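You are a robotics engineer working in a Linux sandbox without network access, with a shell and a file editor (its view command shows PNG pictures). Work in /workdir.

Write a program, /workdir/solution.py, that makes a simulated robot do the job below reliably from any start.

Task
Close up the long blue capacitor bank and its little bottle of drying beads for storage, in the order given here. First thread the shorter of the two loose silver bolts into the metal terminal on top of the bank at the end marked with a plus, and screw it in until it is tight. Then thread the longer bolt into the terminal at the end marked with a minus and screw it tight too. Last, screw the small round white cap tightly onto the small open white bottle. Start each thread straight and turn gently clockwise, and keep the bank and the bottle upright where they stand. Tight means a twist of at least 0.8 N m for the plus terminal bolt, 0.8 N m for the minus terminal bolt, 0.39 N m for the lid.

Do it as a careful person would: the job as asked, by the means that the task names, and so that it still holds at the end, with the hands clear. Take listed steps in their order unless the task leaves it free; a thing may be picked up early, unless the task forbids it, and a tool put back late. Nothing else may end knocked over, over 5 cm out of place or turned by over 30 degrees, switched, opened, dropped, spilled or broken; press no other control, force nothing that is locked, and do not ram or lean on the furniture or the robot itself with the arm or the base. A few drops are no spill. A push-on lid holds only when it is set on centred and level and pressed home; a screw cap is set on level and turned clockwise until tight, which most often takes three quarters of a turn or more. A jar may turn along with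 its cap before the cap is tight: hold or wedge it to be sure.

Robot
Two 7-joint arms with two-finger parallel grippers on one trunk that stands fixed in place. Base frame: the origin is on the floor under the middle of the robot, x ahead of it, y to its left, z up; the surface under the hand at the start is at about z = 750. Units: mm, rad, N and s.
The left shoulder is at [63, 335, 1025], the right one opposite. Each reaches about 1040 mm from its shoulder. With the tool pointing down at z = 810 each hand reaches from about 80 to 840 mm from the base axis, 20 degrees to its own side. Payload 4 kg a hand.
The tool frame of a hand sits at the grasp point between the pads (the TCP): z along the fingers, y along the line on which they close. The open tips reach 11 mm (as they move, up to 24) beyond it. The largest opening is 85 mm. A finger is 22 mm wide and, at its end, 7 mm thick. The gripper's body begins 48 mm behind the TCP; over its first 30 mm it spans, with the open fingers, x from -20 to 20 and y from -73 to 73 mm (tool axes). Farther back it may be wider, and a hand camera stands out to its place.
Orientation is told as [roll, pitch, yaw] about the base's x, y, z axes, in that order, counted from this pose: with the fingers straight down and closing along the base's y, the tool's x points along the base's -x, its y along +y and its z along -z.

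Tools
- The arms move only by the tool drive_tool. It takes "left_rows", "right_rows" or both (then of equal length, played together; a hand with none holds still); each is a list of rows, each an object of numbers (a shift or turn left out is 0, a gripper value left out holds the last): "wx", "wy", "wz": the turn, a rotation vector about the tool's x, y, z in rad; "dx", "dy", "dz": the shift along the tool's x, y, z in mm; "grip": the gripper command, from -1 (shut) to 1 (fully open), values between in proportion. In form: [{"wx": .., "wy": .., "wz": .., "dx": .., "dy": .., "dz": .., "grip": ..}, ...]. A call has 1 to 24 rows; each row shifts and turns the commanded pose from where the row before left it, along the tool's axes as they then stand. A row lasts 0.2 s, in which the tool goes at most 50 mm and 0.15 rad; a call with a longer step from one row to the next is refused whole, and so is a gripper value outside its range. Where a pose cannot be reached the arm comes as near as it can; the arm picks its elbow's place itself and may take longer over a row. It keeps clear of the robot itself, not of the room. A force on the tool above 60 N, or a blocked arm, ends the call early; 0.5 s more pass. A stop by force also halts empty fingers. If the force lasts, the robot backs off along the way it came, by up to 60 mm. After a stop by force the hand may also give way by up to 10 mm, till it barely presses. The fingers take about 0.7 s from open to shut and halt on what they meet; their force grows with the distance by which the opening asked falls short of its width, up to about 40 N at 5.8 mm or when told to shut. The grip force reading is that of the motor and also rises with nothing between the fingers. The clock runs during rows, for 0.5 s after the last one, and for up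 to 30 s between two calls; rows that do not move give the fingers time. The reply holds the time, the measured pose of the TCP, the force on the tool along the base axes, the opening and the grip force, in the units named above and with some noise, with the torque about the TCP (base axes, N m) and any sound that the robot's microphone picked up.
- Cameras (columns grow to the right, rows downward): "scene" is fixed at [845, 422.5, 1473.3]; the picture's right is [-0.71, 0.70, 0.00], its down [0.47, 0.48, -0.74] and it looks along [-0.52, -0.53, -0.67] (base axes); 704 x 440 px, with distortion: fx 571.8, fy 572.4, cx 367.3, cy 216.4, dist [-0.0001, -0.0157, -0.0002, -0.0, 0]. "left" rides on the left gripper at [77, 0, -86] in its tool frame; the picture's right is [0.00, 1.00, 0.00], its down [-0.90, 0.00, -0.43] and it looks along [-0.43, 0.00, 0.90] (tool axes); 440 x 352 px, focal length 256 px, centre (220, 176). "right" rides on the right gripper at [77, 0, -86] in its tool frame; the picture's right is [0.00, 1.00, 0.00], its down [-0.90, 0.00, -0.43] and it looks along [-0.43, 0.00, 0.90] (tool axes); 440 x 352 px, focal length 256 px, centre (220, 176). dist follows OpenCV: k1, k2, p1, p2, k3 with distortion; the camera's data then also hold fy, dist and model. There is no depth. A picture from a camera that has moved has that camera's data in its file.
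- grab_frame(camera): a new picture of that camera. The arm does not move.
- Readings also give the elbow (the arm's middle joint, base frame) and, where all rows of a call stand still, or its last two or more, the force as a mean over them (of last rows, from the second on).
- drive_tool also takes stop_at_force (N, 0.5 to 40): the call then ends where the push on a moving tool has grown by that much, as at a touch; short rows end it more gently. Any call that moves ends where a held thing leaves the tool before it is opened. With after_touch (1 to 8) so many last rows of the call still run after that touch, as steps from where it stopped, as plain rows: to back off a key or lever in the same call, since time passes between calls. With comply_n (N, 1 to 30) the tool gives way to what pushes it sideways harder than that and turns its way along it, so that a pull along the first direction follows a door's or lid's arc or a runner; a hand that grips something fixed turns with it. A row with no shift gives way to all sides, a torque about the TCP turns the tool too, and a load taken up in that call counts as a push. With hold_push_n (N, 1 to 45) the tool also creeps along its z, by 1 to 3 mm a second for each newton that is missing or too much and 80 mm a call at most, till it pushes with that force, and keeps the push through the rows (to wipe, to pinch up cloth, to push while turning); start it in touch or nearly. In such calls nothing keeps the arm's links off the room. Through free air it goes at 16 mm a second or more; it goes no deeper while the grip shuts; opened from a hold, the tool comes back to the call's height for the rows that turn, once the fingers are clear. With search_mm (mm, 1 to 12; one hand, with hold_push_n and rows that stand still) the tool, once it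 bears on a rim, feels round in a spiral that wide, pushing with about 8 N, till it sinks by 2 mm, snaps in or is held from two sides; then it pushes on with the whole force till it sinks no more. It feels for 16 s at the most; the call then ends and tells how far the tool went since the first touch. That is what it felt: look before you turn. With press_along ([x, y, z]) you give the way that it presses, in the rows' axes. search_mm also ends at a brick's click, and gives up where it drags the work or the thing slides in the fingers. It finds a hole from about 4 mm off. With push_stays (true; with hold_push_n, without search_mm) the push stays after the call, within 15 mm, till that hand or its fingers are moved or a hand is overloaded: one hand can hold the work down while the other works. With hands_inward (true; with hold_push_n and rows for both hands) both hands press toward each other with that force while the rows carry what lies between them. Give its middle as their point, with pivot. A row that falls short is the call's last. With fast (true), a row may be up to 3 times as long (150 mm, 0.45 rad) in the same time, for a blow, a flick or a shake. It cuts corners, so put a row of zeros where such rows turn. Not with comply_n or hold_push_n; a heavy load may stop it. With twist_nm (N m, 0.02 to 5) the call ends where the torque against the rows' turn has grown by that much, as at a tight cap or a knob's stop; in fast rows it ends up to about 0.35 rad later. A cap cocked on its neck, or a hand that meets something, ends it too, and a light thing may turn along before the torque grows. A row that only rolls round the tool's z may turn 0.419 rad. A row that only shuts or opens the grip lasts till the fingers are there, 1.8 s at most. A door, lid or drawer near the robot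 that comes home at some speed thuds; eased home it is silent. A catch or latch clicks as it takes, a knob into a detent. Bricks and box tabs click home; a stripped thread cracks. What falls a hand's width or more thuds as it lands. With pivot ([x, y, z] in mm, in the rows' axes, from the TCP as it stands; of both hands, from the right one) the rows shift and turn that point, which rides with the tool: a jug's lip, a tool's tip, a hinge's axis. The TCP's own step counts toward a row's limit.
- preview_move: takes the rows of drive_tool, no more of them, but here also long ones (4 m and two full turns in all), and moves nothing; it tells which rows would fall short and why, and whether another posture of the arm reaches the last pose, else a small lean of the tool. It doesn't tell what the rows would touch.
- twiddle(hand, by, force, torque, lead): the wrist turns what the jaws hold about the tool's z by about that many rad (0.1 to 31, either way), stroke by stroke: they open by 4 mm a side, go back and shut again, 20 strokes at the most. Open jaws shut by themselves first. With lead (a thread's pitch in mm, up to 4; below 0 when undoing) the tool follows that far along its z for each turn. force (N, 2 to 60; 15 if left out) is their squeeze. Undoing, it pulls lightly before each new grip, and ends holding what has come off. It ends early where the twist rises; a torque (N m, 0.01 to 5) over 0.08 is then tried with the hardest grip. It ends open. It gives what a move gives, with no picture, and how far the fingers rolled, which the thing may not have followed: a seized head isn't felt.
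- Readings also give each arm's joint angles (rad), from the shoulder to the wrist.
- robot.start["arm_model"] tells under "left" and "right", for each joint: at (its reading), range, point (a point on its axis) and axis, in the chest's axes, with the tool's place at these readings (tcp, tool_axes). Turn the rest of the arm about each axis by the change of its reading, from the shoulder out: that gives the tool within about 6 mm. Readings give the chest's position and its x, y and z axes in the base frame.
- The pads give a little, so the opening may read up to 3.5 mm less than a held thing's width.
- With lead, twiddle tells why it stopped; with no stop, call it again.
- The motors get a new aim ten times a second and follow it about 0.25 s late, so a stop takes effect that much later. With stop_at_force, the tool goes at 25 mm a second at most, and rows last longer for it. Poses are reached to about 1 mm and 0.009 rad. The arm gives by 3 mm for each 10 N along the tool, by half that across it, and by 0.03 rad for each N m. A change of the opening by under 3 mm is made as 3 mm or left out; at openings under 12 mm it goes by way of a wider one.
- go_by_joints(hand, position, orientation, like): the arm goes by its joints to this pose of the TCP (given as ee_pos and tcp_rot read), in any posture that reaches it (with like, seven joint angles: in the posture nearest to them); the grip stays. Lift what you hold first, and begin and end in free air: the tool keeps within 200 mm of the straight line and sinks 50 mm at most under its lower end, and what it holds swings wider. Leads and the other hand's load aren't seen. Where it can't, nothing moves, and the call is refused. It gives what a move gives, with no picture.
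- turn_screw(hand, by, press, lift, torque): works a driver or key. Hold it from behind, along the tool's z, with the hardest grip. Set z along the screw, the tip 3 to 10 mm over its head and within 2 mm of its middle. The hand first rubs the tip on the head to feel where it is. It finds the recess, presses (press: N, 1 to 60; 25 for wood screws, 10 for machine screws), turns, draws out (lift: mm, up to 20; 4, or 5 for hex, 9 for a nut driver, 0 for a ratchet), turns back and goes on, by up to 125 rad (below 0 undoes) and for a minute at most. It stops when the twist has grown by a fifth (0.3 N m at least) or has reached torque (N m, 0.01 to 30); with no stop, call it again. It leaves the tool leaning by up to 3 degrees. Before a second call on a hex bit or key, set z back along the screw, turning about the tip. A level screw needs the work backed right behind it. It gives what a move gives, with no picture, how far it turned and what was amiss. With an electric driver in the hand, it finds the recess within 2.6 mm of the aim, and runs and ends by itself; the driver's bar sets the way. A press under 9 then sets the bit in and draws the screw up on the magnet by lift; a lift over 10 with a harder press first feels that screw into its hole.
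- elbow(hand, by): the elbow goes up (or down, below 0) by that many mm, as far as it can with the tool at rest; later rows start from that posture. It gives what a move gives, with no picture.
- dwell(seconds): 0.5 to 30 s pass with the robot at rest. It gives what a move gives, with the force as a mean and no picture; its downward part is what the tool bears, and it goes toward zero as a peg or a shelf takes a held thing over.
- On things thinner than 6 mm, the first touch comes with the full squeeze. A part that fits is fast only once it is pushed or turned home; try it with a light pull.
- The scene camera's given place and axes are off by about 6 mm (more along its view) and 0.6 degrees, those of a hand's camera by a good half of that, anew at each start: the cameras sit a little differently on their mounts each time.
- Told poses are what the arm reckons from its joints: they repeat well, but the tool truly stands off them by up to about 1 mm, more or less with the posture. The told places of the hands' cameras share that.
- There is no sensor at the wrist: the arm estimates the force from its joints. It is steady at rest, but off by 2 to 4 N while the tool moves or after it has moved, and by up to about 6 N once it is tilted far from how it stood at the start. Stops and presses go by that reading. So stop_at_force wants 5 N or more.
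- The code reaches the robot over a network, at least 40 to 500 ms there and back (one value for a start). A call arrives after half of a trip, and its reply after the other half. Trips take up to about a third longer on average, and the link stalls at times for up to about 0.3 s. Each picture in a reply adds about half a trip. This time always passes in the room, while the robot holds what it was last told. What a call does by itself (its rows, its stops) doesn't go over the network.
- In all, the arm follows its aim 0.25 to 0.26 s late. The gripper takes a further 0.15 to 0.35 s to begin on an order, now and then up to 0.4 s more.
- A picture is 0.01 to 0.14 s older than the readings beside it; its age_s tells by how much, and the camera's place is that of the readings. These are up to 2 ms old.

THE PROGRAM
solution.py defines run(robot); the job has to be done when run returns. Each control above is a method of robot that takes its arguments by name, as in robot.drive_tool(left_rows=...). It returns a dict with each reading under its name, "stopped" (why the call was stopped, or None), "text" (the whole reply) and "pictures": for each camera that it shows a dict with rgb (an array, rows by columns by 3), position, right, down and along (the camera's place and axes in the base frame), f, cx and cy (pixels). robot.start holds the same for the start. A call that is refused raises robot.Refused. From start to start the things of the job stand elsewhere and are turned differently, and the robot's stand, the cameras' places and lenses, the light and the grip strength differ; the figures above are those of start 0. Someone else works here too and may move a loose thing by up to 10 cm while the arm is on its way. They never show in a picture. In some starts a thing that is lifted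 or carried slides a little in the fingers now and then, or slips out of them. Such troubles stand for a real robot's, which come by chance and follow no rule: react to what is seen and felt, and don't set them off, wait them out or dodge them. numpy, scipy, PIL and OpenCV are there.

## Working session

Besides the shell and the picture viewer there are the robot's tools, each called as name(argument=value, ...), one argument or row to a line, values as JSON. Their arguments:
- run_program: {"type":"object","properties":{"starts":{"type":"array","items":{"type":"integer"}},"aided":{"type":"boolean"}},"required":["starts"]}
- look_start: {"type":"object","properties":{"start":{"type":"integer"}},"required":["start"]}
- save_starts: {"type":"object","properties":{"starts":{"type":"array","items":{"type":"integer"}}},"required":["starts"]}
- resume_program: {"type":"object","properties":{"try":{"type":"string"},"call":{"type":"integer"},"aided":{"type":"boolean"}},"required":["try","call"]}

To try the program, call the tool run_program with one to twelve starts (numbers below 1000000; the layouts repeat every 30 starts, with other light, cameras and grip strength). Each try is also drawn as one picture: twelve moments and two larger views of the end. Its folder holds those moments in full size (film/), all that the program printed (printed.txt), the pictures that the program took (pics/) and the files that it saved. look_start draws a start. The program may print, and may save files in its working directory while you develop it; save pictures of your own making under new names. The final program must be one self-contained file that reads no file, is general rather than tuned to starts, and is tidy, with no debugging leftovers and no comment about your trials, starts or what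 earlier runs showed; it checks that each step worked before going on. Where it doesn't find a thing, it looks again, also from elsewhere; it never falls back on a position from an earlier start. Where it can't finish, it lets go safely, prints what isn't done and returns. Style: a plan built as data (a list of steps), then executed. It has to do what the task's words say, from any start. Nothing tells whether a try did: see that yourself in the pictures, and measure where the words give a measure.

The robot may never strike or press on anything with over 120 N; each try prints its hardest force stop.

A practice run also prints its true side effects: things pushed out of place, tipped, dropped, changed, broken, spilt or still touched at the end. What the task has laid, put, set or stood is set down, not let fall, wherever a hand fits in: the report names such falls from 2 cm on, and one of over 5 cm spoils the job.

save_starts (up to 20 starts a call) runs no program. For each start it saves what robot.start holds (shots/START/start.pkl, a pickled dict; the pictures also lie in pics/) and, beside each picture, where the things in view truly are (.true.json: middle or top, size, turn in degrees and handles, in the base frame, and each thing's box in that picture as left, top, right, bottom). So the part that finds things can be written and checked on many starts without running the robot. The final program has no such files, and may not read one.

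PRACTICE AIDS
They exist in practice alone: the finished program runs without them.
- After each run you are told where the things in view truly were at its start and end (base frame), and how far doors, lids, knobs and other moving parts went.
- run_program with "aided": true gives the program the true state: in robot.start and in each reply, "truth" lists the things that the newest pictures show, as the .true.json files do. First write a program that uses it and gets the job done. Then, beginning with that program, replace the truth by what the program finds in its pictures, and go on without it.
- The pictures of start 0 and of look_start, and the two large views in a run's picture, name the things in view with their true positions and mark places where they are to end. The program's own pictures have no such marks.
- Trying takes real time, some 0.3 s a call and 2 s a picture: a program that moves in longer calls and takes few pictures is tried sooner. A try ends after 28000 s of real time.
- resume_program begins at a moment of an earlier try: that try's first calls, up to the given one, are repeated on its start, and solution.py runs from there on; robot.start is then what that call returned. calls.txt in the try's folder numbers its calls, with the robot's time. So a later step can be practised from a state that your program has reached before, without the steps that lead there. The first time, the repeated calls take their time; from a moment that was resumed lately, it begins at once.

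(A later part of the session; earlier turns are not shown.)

```bash
cd /workdir/dev; wc -l p_*.py d_truth.py; cat mk.sh; cat p_head.py p_see.py p_fit.py
```

```text
  245 p_arm.py
  120 p_find.py
   42 p_fit.py
   94 p_head.py
  381 p_job.py
  113 p_plan.py
  129 p_see.py
  201 p_table.py
   46 d_truth.py
 1371 total
#!/bin/bash
cd /workdir/dev; cat p_head.py p_see.py p_fit.py p_find.py p_arm.py p_plan.py p_table.py p_job.py d_truth.py "$@" > ../solution.py
"""Screw two bolts into a capacitor bank and a cap onto a bottle. Units: mm, rad, N, N m."""
import collections
import contextlib
import functools
import operator

import cv2
import numpy as np
from scipy.optimize import least_squares
from scipy.spatial.transform import Rotation

TABLE = 750.0
BANK_TOP, BANK_RADIUS, SIGN_INWARD = TABLE + 140.0, 31.0, 49.0
TERMINAL_Z, TERMINAL_RADIUS, TERMINAL_SPAN = TABLE + 143.0, 11.0, 326.0
BOLT_LENGTH = {"short bolt": 52.0, "long bolt": 68.0}
WASHER_UP, WASHER_RADIUS, FLANGE_DOWN, FLANGE_RADIUS = 9.3, 14.0, 7.0, 8.6
PITCH, THREAD_DEPTH = 1.25, 8.0
SEAT_Z = TERMINAL_Z + WASHER_UP - THREAD_DEPTH
CAP_HEIGHT, CAP_RADIUS = 12.0, 15.3
MOUTH_Z, MOUTH_AXES, BOTTLE_AXES = TABLE + 64.0, (10.5, 7.0), (20.5, 14.0)
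CAPPED_Z = MOUTH_Z + 6.5

FINGERTIP, PAD_HALF_WIDTH, WRIST_BACK, CAMERA = 23.5, 11.0, 310.0, np.array([77.0, 0.0, -86.0])
STRETCH, FARTHEST_LOOK = (258.0, 728.0), 640.0
BACK_OFF, SWING_HEIGHT = 70.0, TABLE + 310.0
BOLT_TWIST, CAP_TWIST, TRIES = 0.8, 0.39, 5
OUTLOOKS = ([(490, 420, 0), (440, 230, 0), (600, 170, 0), (400, -20, -90)], [(490, -330, 0), (440, -200, 0), (600, -130, 0), (400, -60, 90)])
TRUNK = [(np.array([x, y, 0.0]),) * 2 + (50.0, top) for x, y, top in [(20, 0, 2000), (60, 330, 1025), (60, -330, 1025)]]
UP = np.array([0.0, 0.0, 1.0])
QUARTER = np.pi / 2
FAR, NEAR = 1, -1
by_score = operator.itemgetter(0)


class Setback(Exception):
    """A step did not work out; it may be tried again."""


class OutOfReach(Setback):
    """An arm fell short of a pose."""


class Hopeless(Setback):
    """A step cannot be done from where the robot stands."""


def turn(vector):
    return Rotation.from_rotvec(vector).as_matrix()


def turn_of(matrix):
    return Rotation.from_matrix(matrix).as_rotvec()


def heading(angle):
    angle = np.asarray(angle, float)
    return np.stack([np.cos(angle), np.sin(angle), 0 * angle], -1)


def bearing(vector):
    return np.arctan2(vector[..., 1], vector[..., 0])


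def at_height(point, z):
    return np.array([point[0], point[1], z], float)


def apart(a, b):
    return np.hypot(a[0] - b[0], a[1] - b[1])


def wrap(angle):
    return (angle + np.pi) % (2 * np.pi) - np.pi


def ramp(value, zero, one):
    return np.clip((value - zero) / (one - zero), 0, 1)


def unit(vector):
    return vector / np.linalg.norm(vector)


def rigid(matrix):
    u, _, vt = np.linalg.svd(np.array(matrix, float))
    return u @ vt


def pointing(angle, dip=QUARTER):
    """Tool axes that point along a bearing, dip below level, with the camera above or ahead."""
    x = np.sin(dip) * heading(angle) + np.cos(dip) * UP
    z = np.cos(dip) * heading(angle) - np.sin(dip) * UP
    return np.stack([x, np.cross(z, x), z], -1)


class View:
    """A hand camera's picture; error is that camera's mounting error in its own axes."""

    def __init__(self, picture, error=np.zeros(6)):
        self.picture = picture
        self.rgb = np.asarray(picture["rgb"], np.float32)
        axes = rigid([picture["right"], picture["down"], picture["along"]])
        self.place = np.array(picture["position"], float) + error[:3] @ axes
        self.axes = turn(error[3:]) @ axes
        self.focal, self.middle = picture["f"], np.array([picture["cx"], picture["cy"]])

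    def project(self, points):
        local = (points - self.place) @ self.axes.T
        return local[..., :2] / np.maximum(local[..., 2:], 1.0) * self.focal + self.middle

    def on_plane(self, pixel, z):
        ray = np.append((pixel - self.middle) / self.focal, 1.0) @ self.axes
        return self.place + ray * (z - self.place[2]) / ray[2]

    def sees(self, points, margin=2):
        pixels = self.project(points)
        return ((pixels > margin) & (pixels < np.array(self.rgb.shape[1::-1]) - 1 - margin)).all(-1)

    def colours(self, points):
        pixels = self.project(points).astype(np.float32)
        found = cv2.remap(self.rgb, pixels, None, cv2.INTER_CUBIC, borderMode=cv2.BORDER_REPLICATE)
        return found.clip(0, 255)

    def pixel_size(self, point):
        return np.linalg.norm(point - self.place) / self.focal


class Patch:
    """A view redrawn as from straight above, true to scale at the height of centre."""

    def __init__(self, view, centre, half, step):
        self.step = step
        span = np.arange(-round(half / step), round(half / step) + 1) * step
        self.points = np.dstack([*np.meshgrid(span, span), np.zeros((len(span),) * 2)]) + centre
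        self.rgb, self.seen = view.colours(self.points), view.sees(self.points)
        self.grey = self.rgb.mean(-1) + 4
        self.pixel = max(view.pixel_size(at_height(view.place, centre[2])), 0.8)
        tone = cv2.GaussianBlur(np.sqrt(self.rgb + 4), (0, 0), max(0.6 * self.pixel / step, 0.7))
        down, right = np.gradient(tone, step / self.pixel, axis=(0, 1))
        slope = right + 1j * down
        power, direction = (abs(slope) ** 2).sum(-1), (slope ** 2).sum(-1) * self.seen
        strongest = cv2.dilate(power, np.ones((2 * round(self.pixel / step) + 1,) * 2))
        self.edges, self.grain, self.busy = direction / (strongest + 0.04), direction / (power + 0.01), power / (power + 0.15)

    def follows(self, a, b, angle):
        t = np.linspace(0, 2 * np.pi, 256, endpoint=False)
        rim = (a * np.cos(t) + 1j * b * np.sin(t)) * np.exp(1j * angle) / self.step
        normal = np.exp(2j * (angle + np.arctan2(a * np.sin(t), b * np.cos(t))))
        half = int(a / self.step) + 1
        kernel = np.zeros((2 * half + 1,) * 2, np.complex64)
        np.add.at(kernel, (np.rint(rim.imag).astype(int) + half, np.rint(rim.real).astype(int) + half), normal / len(t))
        return sum(cv2.filter2D(part(self.edges).astype(np.float32), -1, part(kernel).copy()) for part in (np.real, np.imag))

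    def outline(self, a, b=None, angle=0.0):
        """How well an edge follows an ellipse about each point, and none runs just outside it."""
        b, gap = b or a, 2.5 * self.pixel
        return self.follows(a, b, angle) - 0.7 * self.follows(a + gap, b + gap, angle).clip(0)

    def mean(self, values, outer, inner=-1.0):
        span = np.arange(-int(outer / self.step), int(outer / self.step) + 1) * self.step
        radius = np.hypot(*np.meshgrid(span, span))
        kernel = ((radius <= outer) & (radius > inner)).astype(np.float32)
        return cv2.filter2D(values.astype(np.float32), -1, kernel / kernel.sum())

    def roughness(self, outer, inner=-1.0):
        mean = self.mean(self.grey, outer, inner)
        return np.sqrt(np.maximum(self.mean(self.grey ** 2, outer, inner) / mean ** 2 - 1, 0))

    def blue(self):
        return self.rgb[..., 2] > 1.25 * self.rgb[..., :2].max(-1) + 4

    def plain(self):
        return self.rgb.min(-1) + 12 > 0.45 * self.rgb.max(-1)

    def peaks(self, score, least):
        size = 2 * int(12 / self.step) + 1
        top = (score > least) & (score >= cv2.dilate(score, np.ones((size, size), np.uint8)))
        return sorted(zip(score[top], self.points[top]), key=by_score, reverse=True)


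def on_table(patch):
    return ramp(patch.mean(patch.plain() & (patch.grey > 0.3 * np.median(patch.grey)), 27, 18), 0.5, 0.8)


def terminal_score(layer, z=TERMINAL_Z, radius=TERMINAL_RADIUS):
    patch = layer(z)
    blue = patch.blue()
    return (patch.outline(radius) * ramp(patch.mean(blue, radius + 15, radius + 3), 0.1, 0.35)
            * ramp(patch.mean(blue, 9), 0.7, 0.3))


def bolt_score(layer):
    foot, flanges = layer(TABLE + WASHER_UP), []
    for length in BOLT_LENGTH.values():
        head = layer(TABLE + length - 6)
        flanges.append(cv2.dilate(head.outline(FLANGE_RADIUS), np.ones((3, 3))).clip(0)
                       * ramp(head.roughness(8), 0.03, 0.08) * ramp(head.mean(head.plain(), 8), 0.5, 0.8))
    return np.sqrt(foot.outline(WASHER_RADIUS).clip(0) * np.max(flanges, 0)) * on_table(foot)


def cap_score(layer, z=TABLE + CAP_HEIGHT):
    patch = layer(z)
    lighter = patch.mean(patch.grey, 12) / patch.mean(patch.grey, 21, 17)
    return (patch.outline(CAP_RADIUS) * ramp(patch.roughness(11), 0.13, 0.07) * on_table(patch)
            * patch.mean(patch.plain(), 12) * ramp(lighter, 0.85, 1.0))


def mouth_score(layer):
    patch = layer(MOUTH_Z)
    oval = np.max([patch.outline(*MOUTH_AXES, angle) for angle in np.arange(8) * np.pi / 8], 0)
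    darker = patch.mean(patch.grey, 5) / patch.mean(patch.grey, 15, 11.5)
    return (oval * ramp(darker, 0.6, 0.35) * ramp(patch.roughness(16, 12), 0.45, 0.25)
            * ramp(patch.mean(patch.plain(), 16, 11), 0.6, 0.9))


KINDS = {
    "terminal": (terminal_score, TERMINAL_Z),
    "washer": (lambda layer: terminal_score(layer, SEAT_Z + 2, WASHER_RADIUS), SEAT_Z + 2),
    "bolt": (bolt_score, TABLE + WASHER_UP),
    "cap": (cap_score, TABLE + CAP_HEIGHT),
    "bottle": (mouth_score, MOUTH_Z),
    "capped bottle": (lambda layer: cap_score(layer, CAPPED_Z), CAPPED_Z),
}

def fit_outline(view, guess, search, a, b=None, arc=FAR):
    """Centre, turn and quality of the level circle or ellipse near guess, by its arc far from or near to the camera."""
    patch = Patch(view, guess, search + a + 6, 0.4)
    near = np.linalg.norm(patch.points - guess, axis=-1) <= search
    angles = np.arange(12) * np.pi / 12 if b else [0.0]
    scores = np.array([patch.outline(a, b, angle) * near for angle in angles])
    best = np.unravel_index(scores.argmax(), scores.shape)
    centre, angle, grown = patch.points[best[1:]].copy(), angles[best[0]], 0.0
    t = np.linspace(0, 2 * np.pi, 120, endpoint=False)
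    for reach in (1.8, 1.2):
        rim = np.c_[a * np.cos(t), (b or a) * np.sin(t), 0 * t] @ turn(angle * UP).T
        normal = heading(angle + np.arctan2(a * np.sin(t), (b or a) * np.cos(t)))
        offsets = grown + np.linspace(-reach, reach, 41) * patch.pixel
        profile = view.colours(centre + rim[:, None] + normal[:, None] * offsets[:, None])
        slope = np.linalg.norm(np.gradient(cv2.GaussianBlur(profile, (0, 0), 3, sigmaY=1), axis=1), axis=-1)
        edge = slope.argmax(1)
        hidden = arc * normal @ (view.place - centre) > 0.12 * (view.place[2] - centre[2]) + 0.25 * apart(view.place, centre)
        used = (edge > 3) & (edge < 37) & ~hidden
        if used.sum() < 20:
            return centre, angle, 0.0
        model = np.c_[normal[:, :2], np.ones(len(t)), np.cross(rim, normal)[:, 2]][used]
        prior = np.array([0.0, 0.0, 1.0, 1.0])
        fit = least_squares(lambda x: np.r_[model @ x - offsets[edge[used]], prior * x],
                            np.zeros(4), loss="cauchy", f_scale=0.2 * patch.pixel)
        centre[:2] += fit.x[:2]
        grown, angle = fit.x[2], angle + fit.x[3]
    agreeing = (abs(fit.fun[:-4]) < 0.35 * patch.pixel).sum() / (~hidden).sum()
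    return centre, angle, agreeing * ramp(scores.max(), 0.1, 0.25)


def mount_error(views, centres):
    """The camera's mounting error from several sightings of one point, and the misfit left."""
    pixels = [view.project(centre) for view, centre in zip(views, centres)]

    def misfit(x):
        seen = [View(view.picture, x[:6]).on_plane(pixel, centres[0][2])[:2] for view, pixel in zip(views, pixels)]
        return np.r_[np.ravel(seen - x[6:]), x[:3] / 25, x[3:6] / 0.05]

    fit = least_squares(misfit, np.r_[np.zeros(6), centres[0][:2]], loss="soft_l1", f_scale=0.3, x_scale="jac")
    return fit.x[:6], at_height(fit.x[6:], centres[0][2]), abs(fit.fun[:-6]).max()
```

```bash
cd /workdir/dev; cat p_find.py p_arm.py
```

```text
def score_map(view, kind, centre, half, step):
    score, height = KINDS[kind]
    layer = functools.lru_cache(None)(lambda z: Patch(view, at_height(centre, z), half, step))
    return layer(height), score(layer)


def support(views, kind, point):
    """How much the better half of the views that take in point show such a thing there."""
    scores = []
    for view in views:
        if view.sees(point, 10):
            patch, score = score_map(view, kind, point, 45, 1.0)
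            scores.append(score[np.linalg.norm(patch.points - point, axis=-1) < 7].max())
    return np.mean(sorted(scores + [0.0], reverse=True)[:max(2, (len(scores) + 1) // 2)])


def spots(views, kind):
    """Places where some view shows what may be such a thing."""
    peaks, places = [], []
    for view in views:
        patch, score = score_map(view, kind, view.on_plane(view.middle, TABLE), 380, 1.25)
        peaks += patch.peaks(score, 0.12)[:4]
    for _, place in sorted(peaks, key=by_score, reverse=True):
        if all(apart(place, other) > 12 for other in places):
            places.append(place)
    return places


def candidates(views, kind):
    """Support and place of each spot, best first."""
    return sorted(((support(views, kind, place), place) for place in spots(views, kind)), key=by_score, reverse=True)


def bolt_parts(tip, axis, length):
    """Rim points of a bolt's shank, washer, nut, flange and head."""
    across, t = unit(np.cross(axis, [0.3, 0.1, 1.0])), np.arange(24)[:, None] * np.pi / 12
    ring = np.cos(t) * across + np.sin(t) * np.cross(axis, across)
    sizes = [(0, length - 7, 4), (WASHER_UP - 1.6, WASHER_UP, WASHER_RADIUS), (10, 18, 7),
             (length - 8, length - 6, FLANGE_RADIUS), (length - 6, length - 0.5, 7)]
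    return [np.r_[tip + low * axis + radius * ring, tip + high * axis + radius * ring] for low, high, radius in sizes]


def correlate(image, kernel):
    return cv2.matchTemplate(np.asarray(image, np.float32), np.asarray(kernel, np.float32), cv2.TM_CCORR)


def silhouette_match(view, parts, search):
    """For each level shift of the parts: how well edges follow their outline, and how much of it is in sight."""
    z = np.vstack(parts)[:, 2].mean()
    flat = [view.place + (part - view.place) * (z - view.place[2]) / (part[:, 2:] - view.place[2]) for part in parts]
    low, high = np.vstack(flat).min(0), np.vstack(flat).max(0)
    centre, half = (low + high) / 2, int((high - low).max() / 2) + 9
    patch, mask = Patch(view, centre, half + search, 1.0), np.zeros((4 * half + 2,) * 2, np.uint8)
    for part in flat:
        corners = np.rint(((part - centre)[:, :2] + half + 0.25) * 32).astype(np.int32)
        cv2.fillConvexPoly(mask, cv2.convexHull(corners), 1, shift=4)
    mask = cv2.resize(mask.astype(np.float32), None, fx=0.5, fy=0.5, interpolation=cv2.INTER_AREA)
    down, right = np.gradient(cv2.GaussianBlur(mask, (0, 0), 0.7))
    rim = np.hypot(down, right)
    outline = (right + 1j * down) ** 2 / (rim + 1e-6) / rim.sum()
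    band = abs(cv2.distanceTransform((mask < 0.5).astype(np.uint8), cv2.DIST_L2, 3) - 2.5 * patch.pixel - 3) < 2
    bank = cv2.morphologyEx(patch.blue().astype(np.uint8), cv2.MORPH_OPEN, np.ones((5, 5)))
    free = (1 - cv2.dilate(bank, np.ones((7, 7)))) * patch.seen
    edges = sum(correlate(part(patch.grain) * free, part(outline)) for part in (np.real, np.imag))
    return cv2.dilate(edges, np.ones((3, 3))) - 0.5 * correlate(patch.busy * free, band / band.sum()), correlate(free, rim / rim.sum())


def bolt_match(views, tip, axis, length, search=8):
    """How much the views show a bolt of that length and direction near tip, and where its tip then is."""
    total, weights = np.zeros((2 * search + 1,) * 2), 0.3
    for view in views:
        if view.sees(np.array([tip, tip + length * axis]), 8).all() and apart(view.place, tip) < 1.5 * (view.place[2] - tip[2]):
            match, in_sight = silhouette_match(view, bolt_parts(tip, axis, length), search)
            weight = in_sight * min(1.0, 1.2 / view.pixel_size(tip)) ** 2
            total, weights = total + weight * match, weights + weight * in_sight
    score = total / weights
    y, x = np.unravel_index(score.argmax(), score.shape)
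    return score[y, x], tip + [x - search, y - search, 0]


def cross_bar(views, terminal, other):
    """How dark the cross bar of the sign beside a terminal is, as a share of its long bar."""
    along = unit(at_height(other - terminal, 0))
    span = np.arange(-24, 25) * 0.5
    grid = at_height(terminal, BANK_TOP) + (SIGN_INWARD + span[None, :, None]) * along + span[:, None, None] * np.cross(UP, along)
    bar = np.zeros((23, 23))
    for columns in (slice(1, 8), slice(15, 22)):
        bar[10:13, columns], bar[5:8, columns], bar[15:18, columns] = -2, 1, 1
    sums = np.zeros(2)
    for view in views:
        tone = np.log(view.colours(grid)[..., 2] + 10)
        tone = np.minimum(tone, np.median(tone) + 0.1)
        long_bar, cross = correlate(tone, bar), correlate(tone, bar.T)
        best = (long_bar + 0.5 * cross.clip(0)).argmax()
        sums += cross.flat[best], long_bar.flat[best]
    return sums[0] / max(sums[1], 4.0)


def other_things(views, bare):
    """Points of the table, 20 mm apart, that no view shows bare; the table is bare round the point bare."""
    patches = [Patch(view, np.array([560.0, 0.0, TABLE]), 760, 2.5) for view in views]
    points = patches[0].points
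    free, seen = np.zeros((2,) + points.shape[:2], np.uint8)
    for view, patch in zip(views, patches):
        near = patch.seen & (np.linalg.norm(points - view.place, axis=-1) < 620)
        calm = near & (patch.mean(patch.busy, 5) < 0.25) & patch.plain()
        if calm.sum() > 100:
            shade = np.log((cv2.blur(patch.rgb, (3, 3)) + 8) / (np.median(patch.rgb[calm], 0) + 8))
            alike = calm & (abs(shade - shade[..., 1:2]).max(-1) < 0.22) & (shade[..., 1] > -0.9)
            free |= cv2.morphologyEx(alike.astype(np.uint8), cv2.MORPH_OPEN, np.ones((7, 7)))
            seen |= near
    labels = cv2.connectedComponents(free)[1]
    around = labels[(free > 0) & (np.linalg.norm(points - bare, axis=-1) < 100)]
    if not len(around):
        return np.zeros((0, 3))
    table, hull = (labels == np.bincount(around).argmax()).astype(np.uint8), np.zeros_like(free)
    cv2.fillConvexPoly(hull, cv2.convexHull(cv2.findNonZero(table)), 1)
    things = cv2.morphologyEx(cv2.erode(hull, np.ones((13, 13))) & seen & (1 - table), cv2.MORPH_OPEN, np.ones((9, 9)))
    return points[::8, ::8][(things - cv2.erode(things, np.ones((17, 17))))[::8, ::8] > 0]

BODY_BALLS = np.array(
    [(0, 51, -62, 17), (0, -51, -62, 17), (0, 0, -62, 20), (0, 0, -125, 42), (80, 0, -100, 24), (0, 0, -175, 46), (55, 0, -160, 30)]
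    + [(43 * np.cos(t), 43 * np.sin(t), -92, 11) for t in np.arange(12) * np.pi / 6])
JOINT_FREEDOM = np.array([1, 1, 0.1, 1, 1, 1, 1])


def beside(points, start, end):
    """Level distance of points (x, y) from the line between start and end."""
    along, offset = np.subtract(end, start)[:2], points - start[:2]
    share = np.clip(offset @ along / (along @ along + 1e-9), 0, 1)
    return np.linalg.norm(offset - share[..., None] * along, axis=-1)


def clearance(balls, posts, table=True):
    """Least gap between balls (x, y, z, radius) and upright posts and walls or the table."""
    gap = balls[..., 2] - (TABLE if table else -np.inf)
    for start, end, radius, top in posts:
        out, above = beside(balls[..., :2], start, end) - radius, balls[..., 2] - top
        gap = np.minimum(gap, np.where((out > 0) & (above > 0), np.hypot(out, above), np.maximum(out, above)))
    return (gap - balls[..., 3]).min(-1)


def hand_balls(position, axes, opening):
    """Balls that fill the hand: first four for the fingers, then the body with its camera."""
    fingers = [(0, side * (opening / 2 + out), z, 11) for side in (1, -1) for out, z in [(-2, 8), (19, -23)]]
    balls = np.r_[fingers, BODY_BALLS]
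    centres = position[..., None, :] + balls[:, :3] @ np.swapaxes(axes, -1, -2)
    return np.concatenate([centres, np.broadcast_to(balls[:, 3:], centres.shape[:-1] + (1,))], -1)


def roll_pitch_yaw(axes):
    return Rotation.from_matrix(axes @ np.diag([-1.0, 1.0, -1.0])).as_euler("xyz").tolist()


def row(shift=(0, 0, 0), rotation=(0, 0, 0)):
    return dict(zip(("dx", "dy", "dz", "wx", "wy", "wz"), map(float, (*shift, *rotation))))


def grip_row(opening):
    return {"grip": float(np.clip(opening / 42.5 - 1, -1, 1))}


class Link:
    """The line to the robot, with the newest readings."""

    def __init__(self, robot):
        self.robot, self.readings = robot, robot.start

    def call(self, tool, **arguments):
        try:
            self.readings = getattr(self.robot, tool)(**arguments)
        except self.robot.Refused as reason:
            raise Setback(f"the robot refused: {reason}") from reason
        return self.readings

    def drive(self, rows, **options):
        """Play rows ({arm: rows}); tells whether the call was stopped early."""
        count = max(map(len, rows.values()))
        for first in range(0, count, 24):
            part = {f"{arm.name}_rows": (own + [{}] * (count - len(own)))[first:first + 24] for arm, own in rows.items()}
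            if self.call("drive_tool", **part, **options)["stopped"]:
                return True
        return False


class Arm:
    """One arm with its joint model, its gripper and its camera."""

    def __init__(self, link, name):
        self.link, self.name, self.camera_error, self.load = link, name, np.zeros(6), None
        start = link.robot.start
        model, chest, axes = start["arm_model"][name], np.array(start["chest position"]), np.array(start["chest axes"])
        self.rest, self.limits = np.array(model["at"]), np.array(model["range"]).T
        self.pivots, self.hinges = np.array(model["point"]) @ axes + chest, np.array(model["axis"]) @ axes
        self.rest_tcp, self.rest_axes = np.array(model["tcp"]) @ axes + chest, rigid(np.array(model["tool_axes"]) @ axes).T
        self.shoulder, self.spin = self.pivots[1], np.sign(self.hinges[6] @ self.rest_axes[:, 2])
        berth = np.array([480.0, 1.75 * self.shoulder[1], SWING_HEIGHT])
        self.berth = berth, pointing(self.facing(berth))

    def read(self, what):
        return np.array(self.link.readings[f"{self.name}_{what}"], float)

    @property
    def position(self):
        return self.read("ee_pos")

    @property
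    def axes(self):
        return Rotation.from_euler("xyz", self.read("tcp_rot")).as_matrix() @ np.diag([-1.0, 1.0, -1.0])

    @property
    def opening(self):
        return float(self.read("opening"))

    @property
    def hanging(self):
        """How far a held thing may reach below the fingertips, should it slide."""
        return self.load.hanging if self.load else 0.0

    def still_holds(self):
        return self.load is not None and self.opening > self.load.width - 5

    def check_load(self):
        if self.load and not self.still_holds():
            raise Setback(f"the {self.load.name} slipped from the fingers")

    def view(self):
        return View(self.link.robot.grab_frame(camera=self.name)["pictures"][self.name], self.camera_error)

    @property
    def angle(self):
        """The bearing of the camera's side of the hand."""
        return bearing(np.cross(self.axes[:, 1], -UP))

    def twist(self, point):
        """The clockwise torque that the hand puts on what it holds, about the upright line through point."""
        return self.read("wrist_torque")[2] + np.cross(self.position - point, self.read("contact_force"))[2] / 1000

    def facing(self, point):
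        return bearing(point - self.shoulder)

    def ease(self, position, axes):
        """Zero for a pose out of reach, else about one: less if the arm has to stretch or fold far."""
        stretch = np.linalg.norm(position - WRIST_BACK * axes[..., 2] - self.shoulder, axis=-1)
        return ramp(stretch, STRETCH[0], 300) * (stretch < STRETCH[1]) * (1 - 0.1 * ramp(stretch, 450, STRETCH[1]))

    def frames(self, joints):
        """TCP, tool axes, joint pivots and joint hinges for each row of joint angles."""
        rotation, shift, pivots, hinges = np.eye(3)[None], np.zeros((len(joints), 3)), [], []
        for pivot, hinge, angles in zip(self.pivots, self.hinges, (joints - self.rest).T):
            pivots.append(rotation @ pivot + shift)
            rotation = rotation @ turn(np.outer(angles, hinge))
            hinges.append(rotation @ hinge)
            shift = pivots[-1] - rotation @ pivot
        return rotation @ self.rest_tcp + shift, rotation @ self.rest_axes, np.stack(pivots, 1), np.stack(hinges, 1)

    def solve(self, positions, axes, joints, rounds=40):
        """Joint angles that reach the poses from the given ones, and which of them do."""
        for _ in range(rounds):
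            tcp, tool, pivots, hinges = self.frames(joints)
            error = np.c_[(positions - tcp) / 400, turn_of(axes @ np.swapaxes(tool, 1, 2))]
            moves = np.concatenate([np.cross(hinges, tcp[:, None] - pivots) / 400, hinges], -1) * JOINT_FREEDOM[:, None]
            step = (moves @ np.linalg.solve(np.swapaxes(moves, 1, 2) @ moves + 0.002 * np.eye(6), error[..., None]))[..., 0]
            step /= np.maximum(abs(step).max(1, keepdims=True) / 0.4, 1)
            joints = np.clip(joints + step * JOINT_FREEDOM, self.limits[0] + 0.04, self.limits[1] - 0.04)
        return joints, abs(error).max(1) < 0.004

    def follow(self, poses, scatter):
        """Joint angles along a series of poses, sought from a raised elbow, and which series are reached."""
        position, axes = poses[0]
        joints = scatter + [0, 0.6, 0, 1.6, 0, 0.6, 0]
        facing = self.facing(position - WRIST_BACK * axes[..., 2])
        joints[:, 0] -= self.spin * facing
        joints[:, 6] -= self.spin * wrap(bearing(np.cross(axes[..., 1], -UP)) - facing)
        series, reached = [], True
        for pose in poses:
            joints, there = self.solve(*pose, joints)
            reached = reached & there & (abs(joints - series[-1]).max(1) < 1.8 if series else True)
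            series.append(joints)
        return series, reached

    def slack(self, series):
        return np.min([np.minimum(joints - self.limits[0], self.limits[1] - joints).min(1) for joints in series], 0)

    def link_balls(self, joints):
        """Balls that fill the upper arm, the forearm and the wrist."""
        pivots = self.frames(joints)[2]
        centres = np.stack([pivots[:, i] + share * (pivots[:, j] - pivots[:, i])
                            for i, j, count in ((1, 3, 6), (3, 5, 5), (5, 6, 3)) for share in np.arange(count) / count][3:], 1)
        return np.concatenate([centres, np.full(centres.shape[:-1] + (1,), 50.0)], -1)

    def rows_to(self, position, axes, step=40.0):
        """Rows for a straight move; the wrist rolls the way that its last joint allows."""
        start, now = self.position, self.axes
        change = now.T @ axes
        roll = np.arctan2(change[1, 0] - change[0, 1], change[0, 0] + change[1, 1])
        swing = turn_of(change @ turn(-roll * UP))
        last = self.read("joint angles")[6] + self.spin * (roll - now[2, 2] * wrap(self.facing(position) - self.facing(start)))
        roll += self.spin * (wrap(last) - last)
        count = int(max(np.linalg.norm(position - start) / step, np.hypot(roll, np.linalg.norm(swing)) / 0.14)) + 1
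        path = [now @ turn(swing * i / count) @ turn(roll * UP * i / count) for i in range(count + 1)]
        return [row(a.T @ (position - start) / count, turn_of(a.T @ b)) for a, b in zip(path, path[1:])]

    def rows_about(self, point, angle, sink=0.0, step=0.14):
        """Rows that turn the tool clockwise about the upright line through point."""
        count = int(abs(angle) / step) + 1
        offset = self.position - point
        shift = turn(-angle / count * UP) @ offset - offset - sink / count * UP
        return [row(shift @ self.axes, -angle / count * UP @ self.axes)] * count

    def drive(self, rows, **options):
        return self.link.drive({self: rows}, **options)

    def move(self, position, axes=None, step=40.0, within=None, **options):
        """Go straight to a pose; with within, correct until the TCP is that near."""
        axes = self.axes if axes is None else axes
        for _ in range(4):
            if self.drive(self.rows_to(position, axes, step) + [{}], **options):
                raise Setback(f"the {self.name} hand was {self.link.readings['stopped']}")
            miss = np.linalg.norm(self.position - position)
            if miss < (within or 4.0):
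                break
        if miss > 8:
            raise OutOfReach(f"the {self.name} hand cannot reach {np.round(position)}")

    def touch_down(self, most, force=5.0):
        """Go down until the fingertips, or what they hold, meet something."""
        self.check_load()
        touched = self.drive([row(-UP @ self.axes)] * int(most), stop_at_force=force)
        self.check_load()
        if not touched:
            raise Setback(f"the {self.name} hand met nothing on its way down")

    def rise(self, height):
        count = int(height / 10) + 1
        self.drive([row(height / count * UP @ self.axes)] * count + [{}])

    def grip(self, opening):
        self.drive([grip_row(opening), {}, {}])
        return self.opening

    def take(self, what, width, tolerance=2.5):
        if abs(self.grip(0) - width) > tolerance:
            raise Setback(f"the {self.name} hand missed the {what}")

    def let_go(self):
        self.load = None
        if self.read("grasp_force") > 5 or self.opening < 5:
            self.grip(self.opening + 14)

    def swing_to(self, position, axes, joints):
        """Change over to a planned posture in free air; tells whether the robot did."""
        try:
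            self.link.call("go_by_joints", hand=self.name, position=position.tolist(),
                           orientation=roll_pitch_yaw(axes), like=joints.tolist())
        except Setback:
            return False
        return np.linalg.norm(self.position - position) < 15

    def swing_upright(self, position, axes):
        """Go to a pose in free air with the elbow raised, where all joints have room."""
        joints = self.follow([(position[None], axes[None])], np.zeros((1, 7)))[0][0][0]
        if abs(joints - self.read("joint angles")).max() < 0.9 or not self.swing_to(position, axes, joints):
            self.move(position, axes)
```

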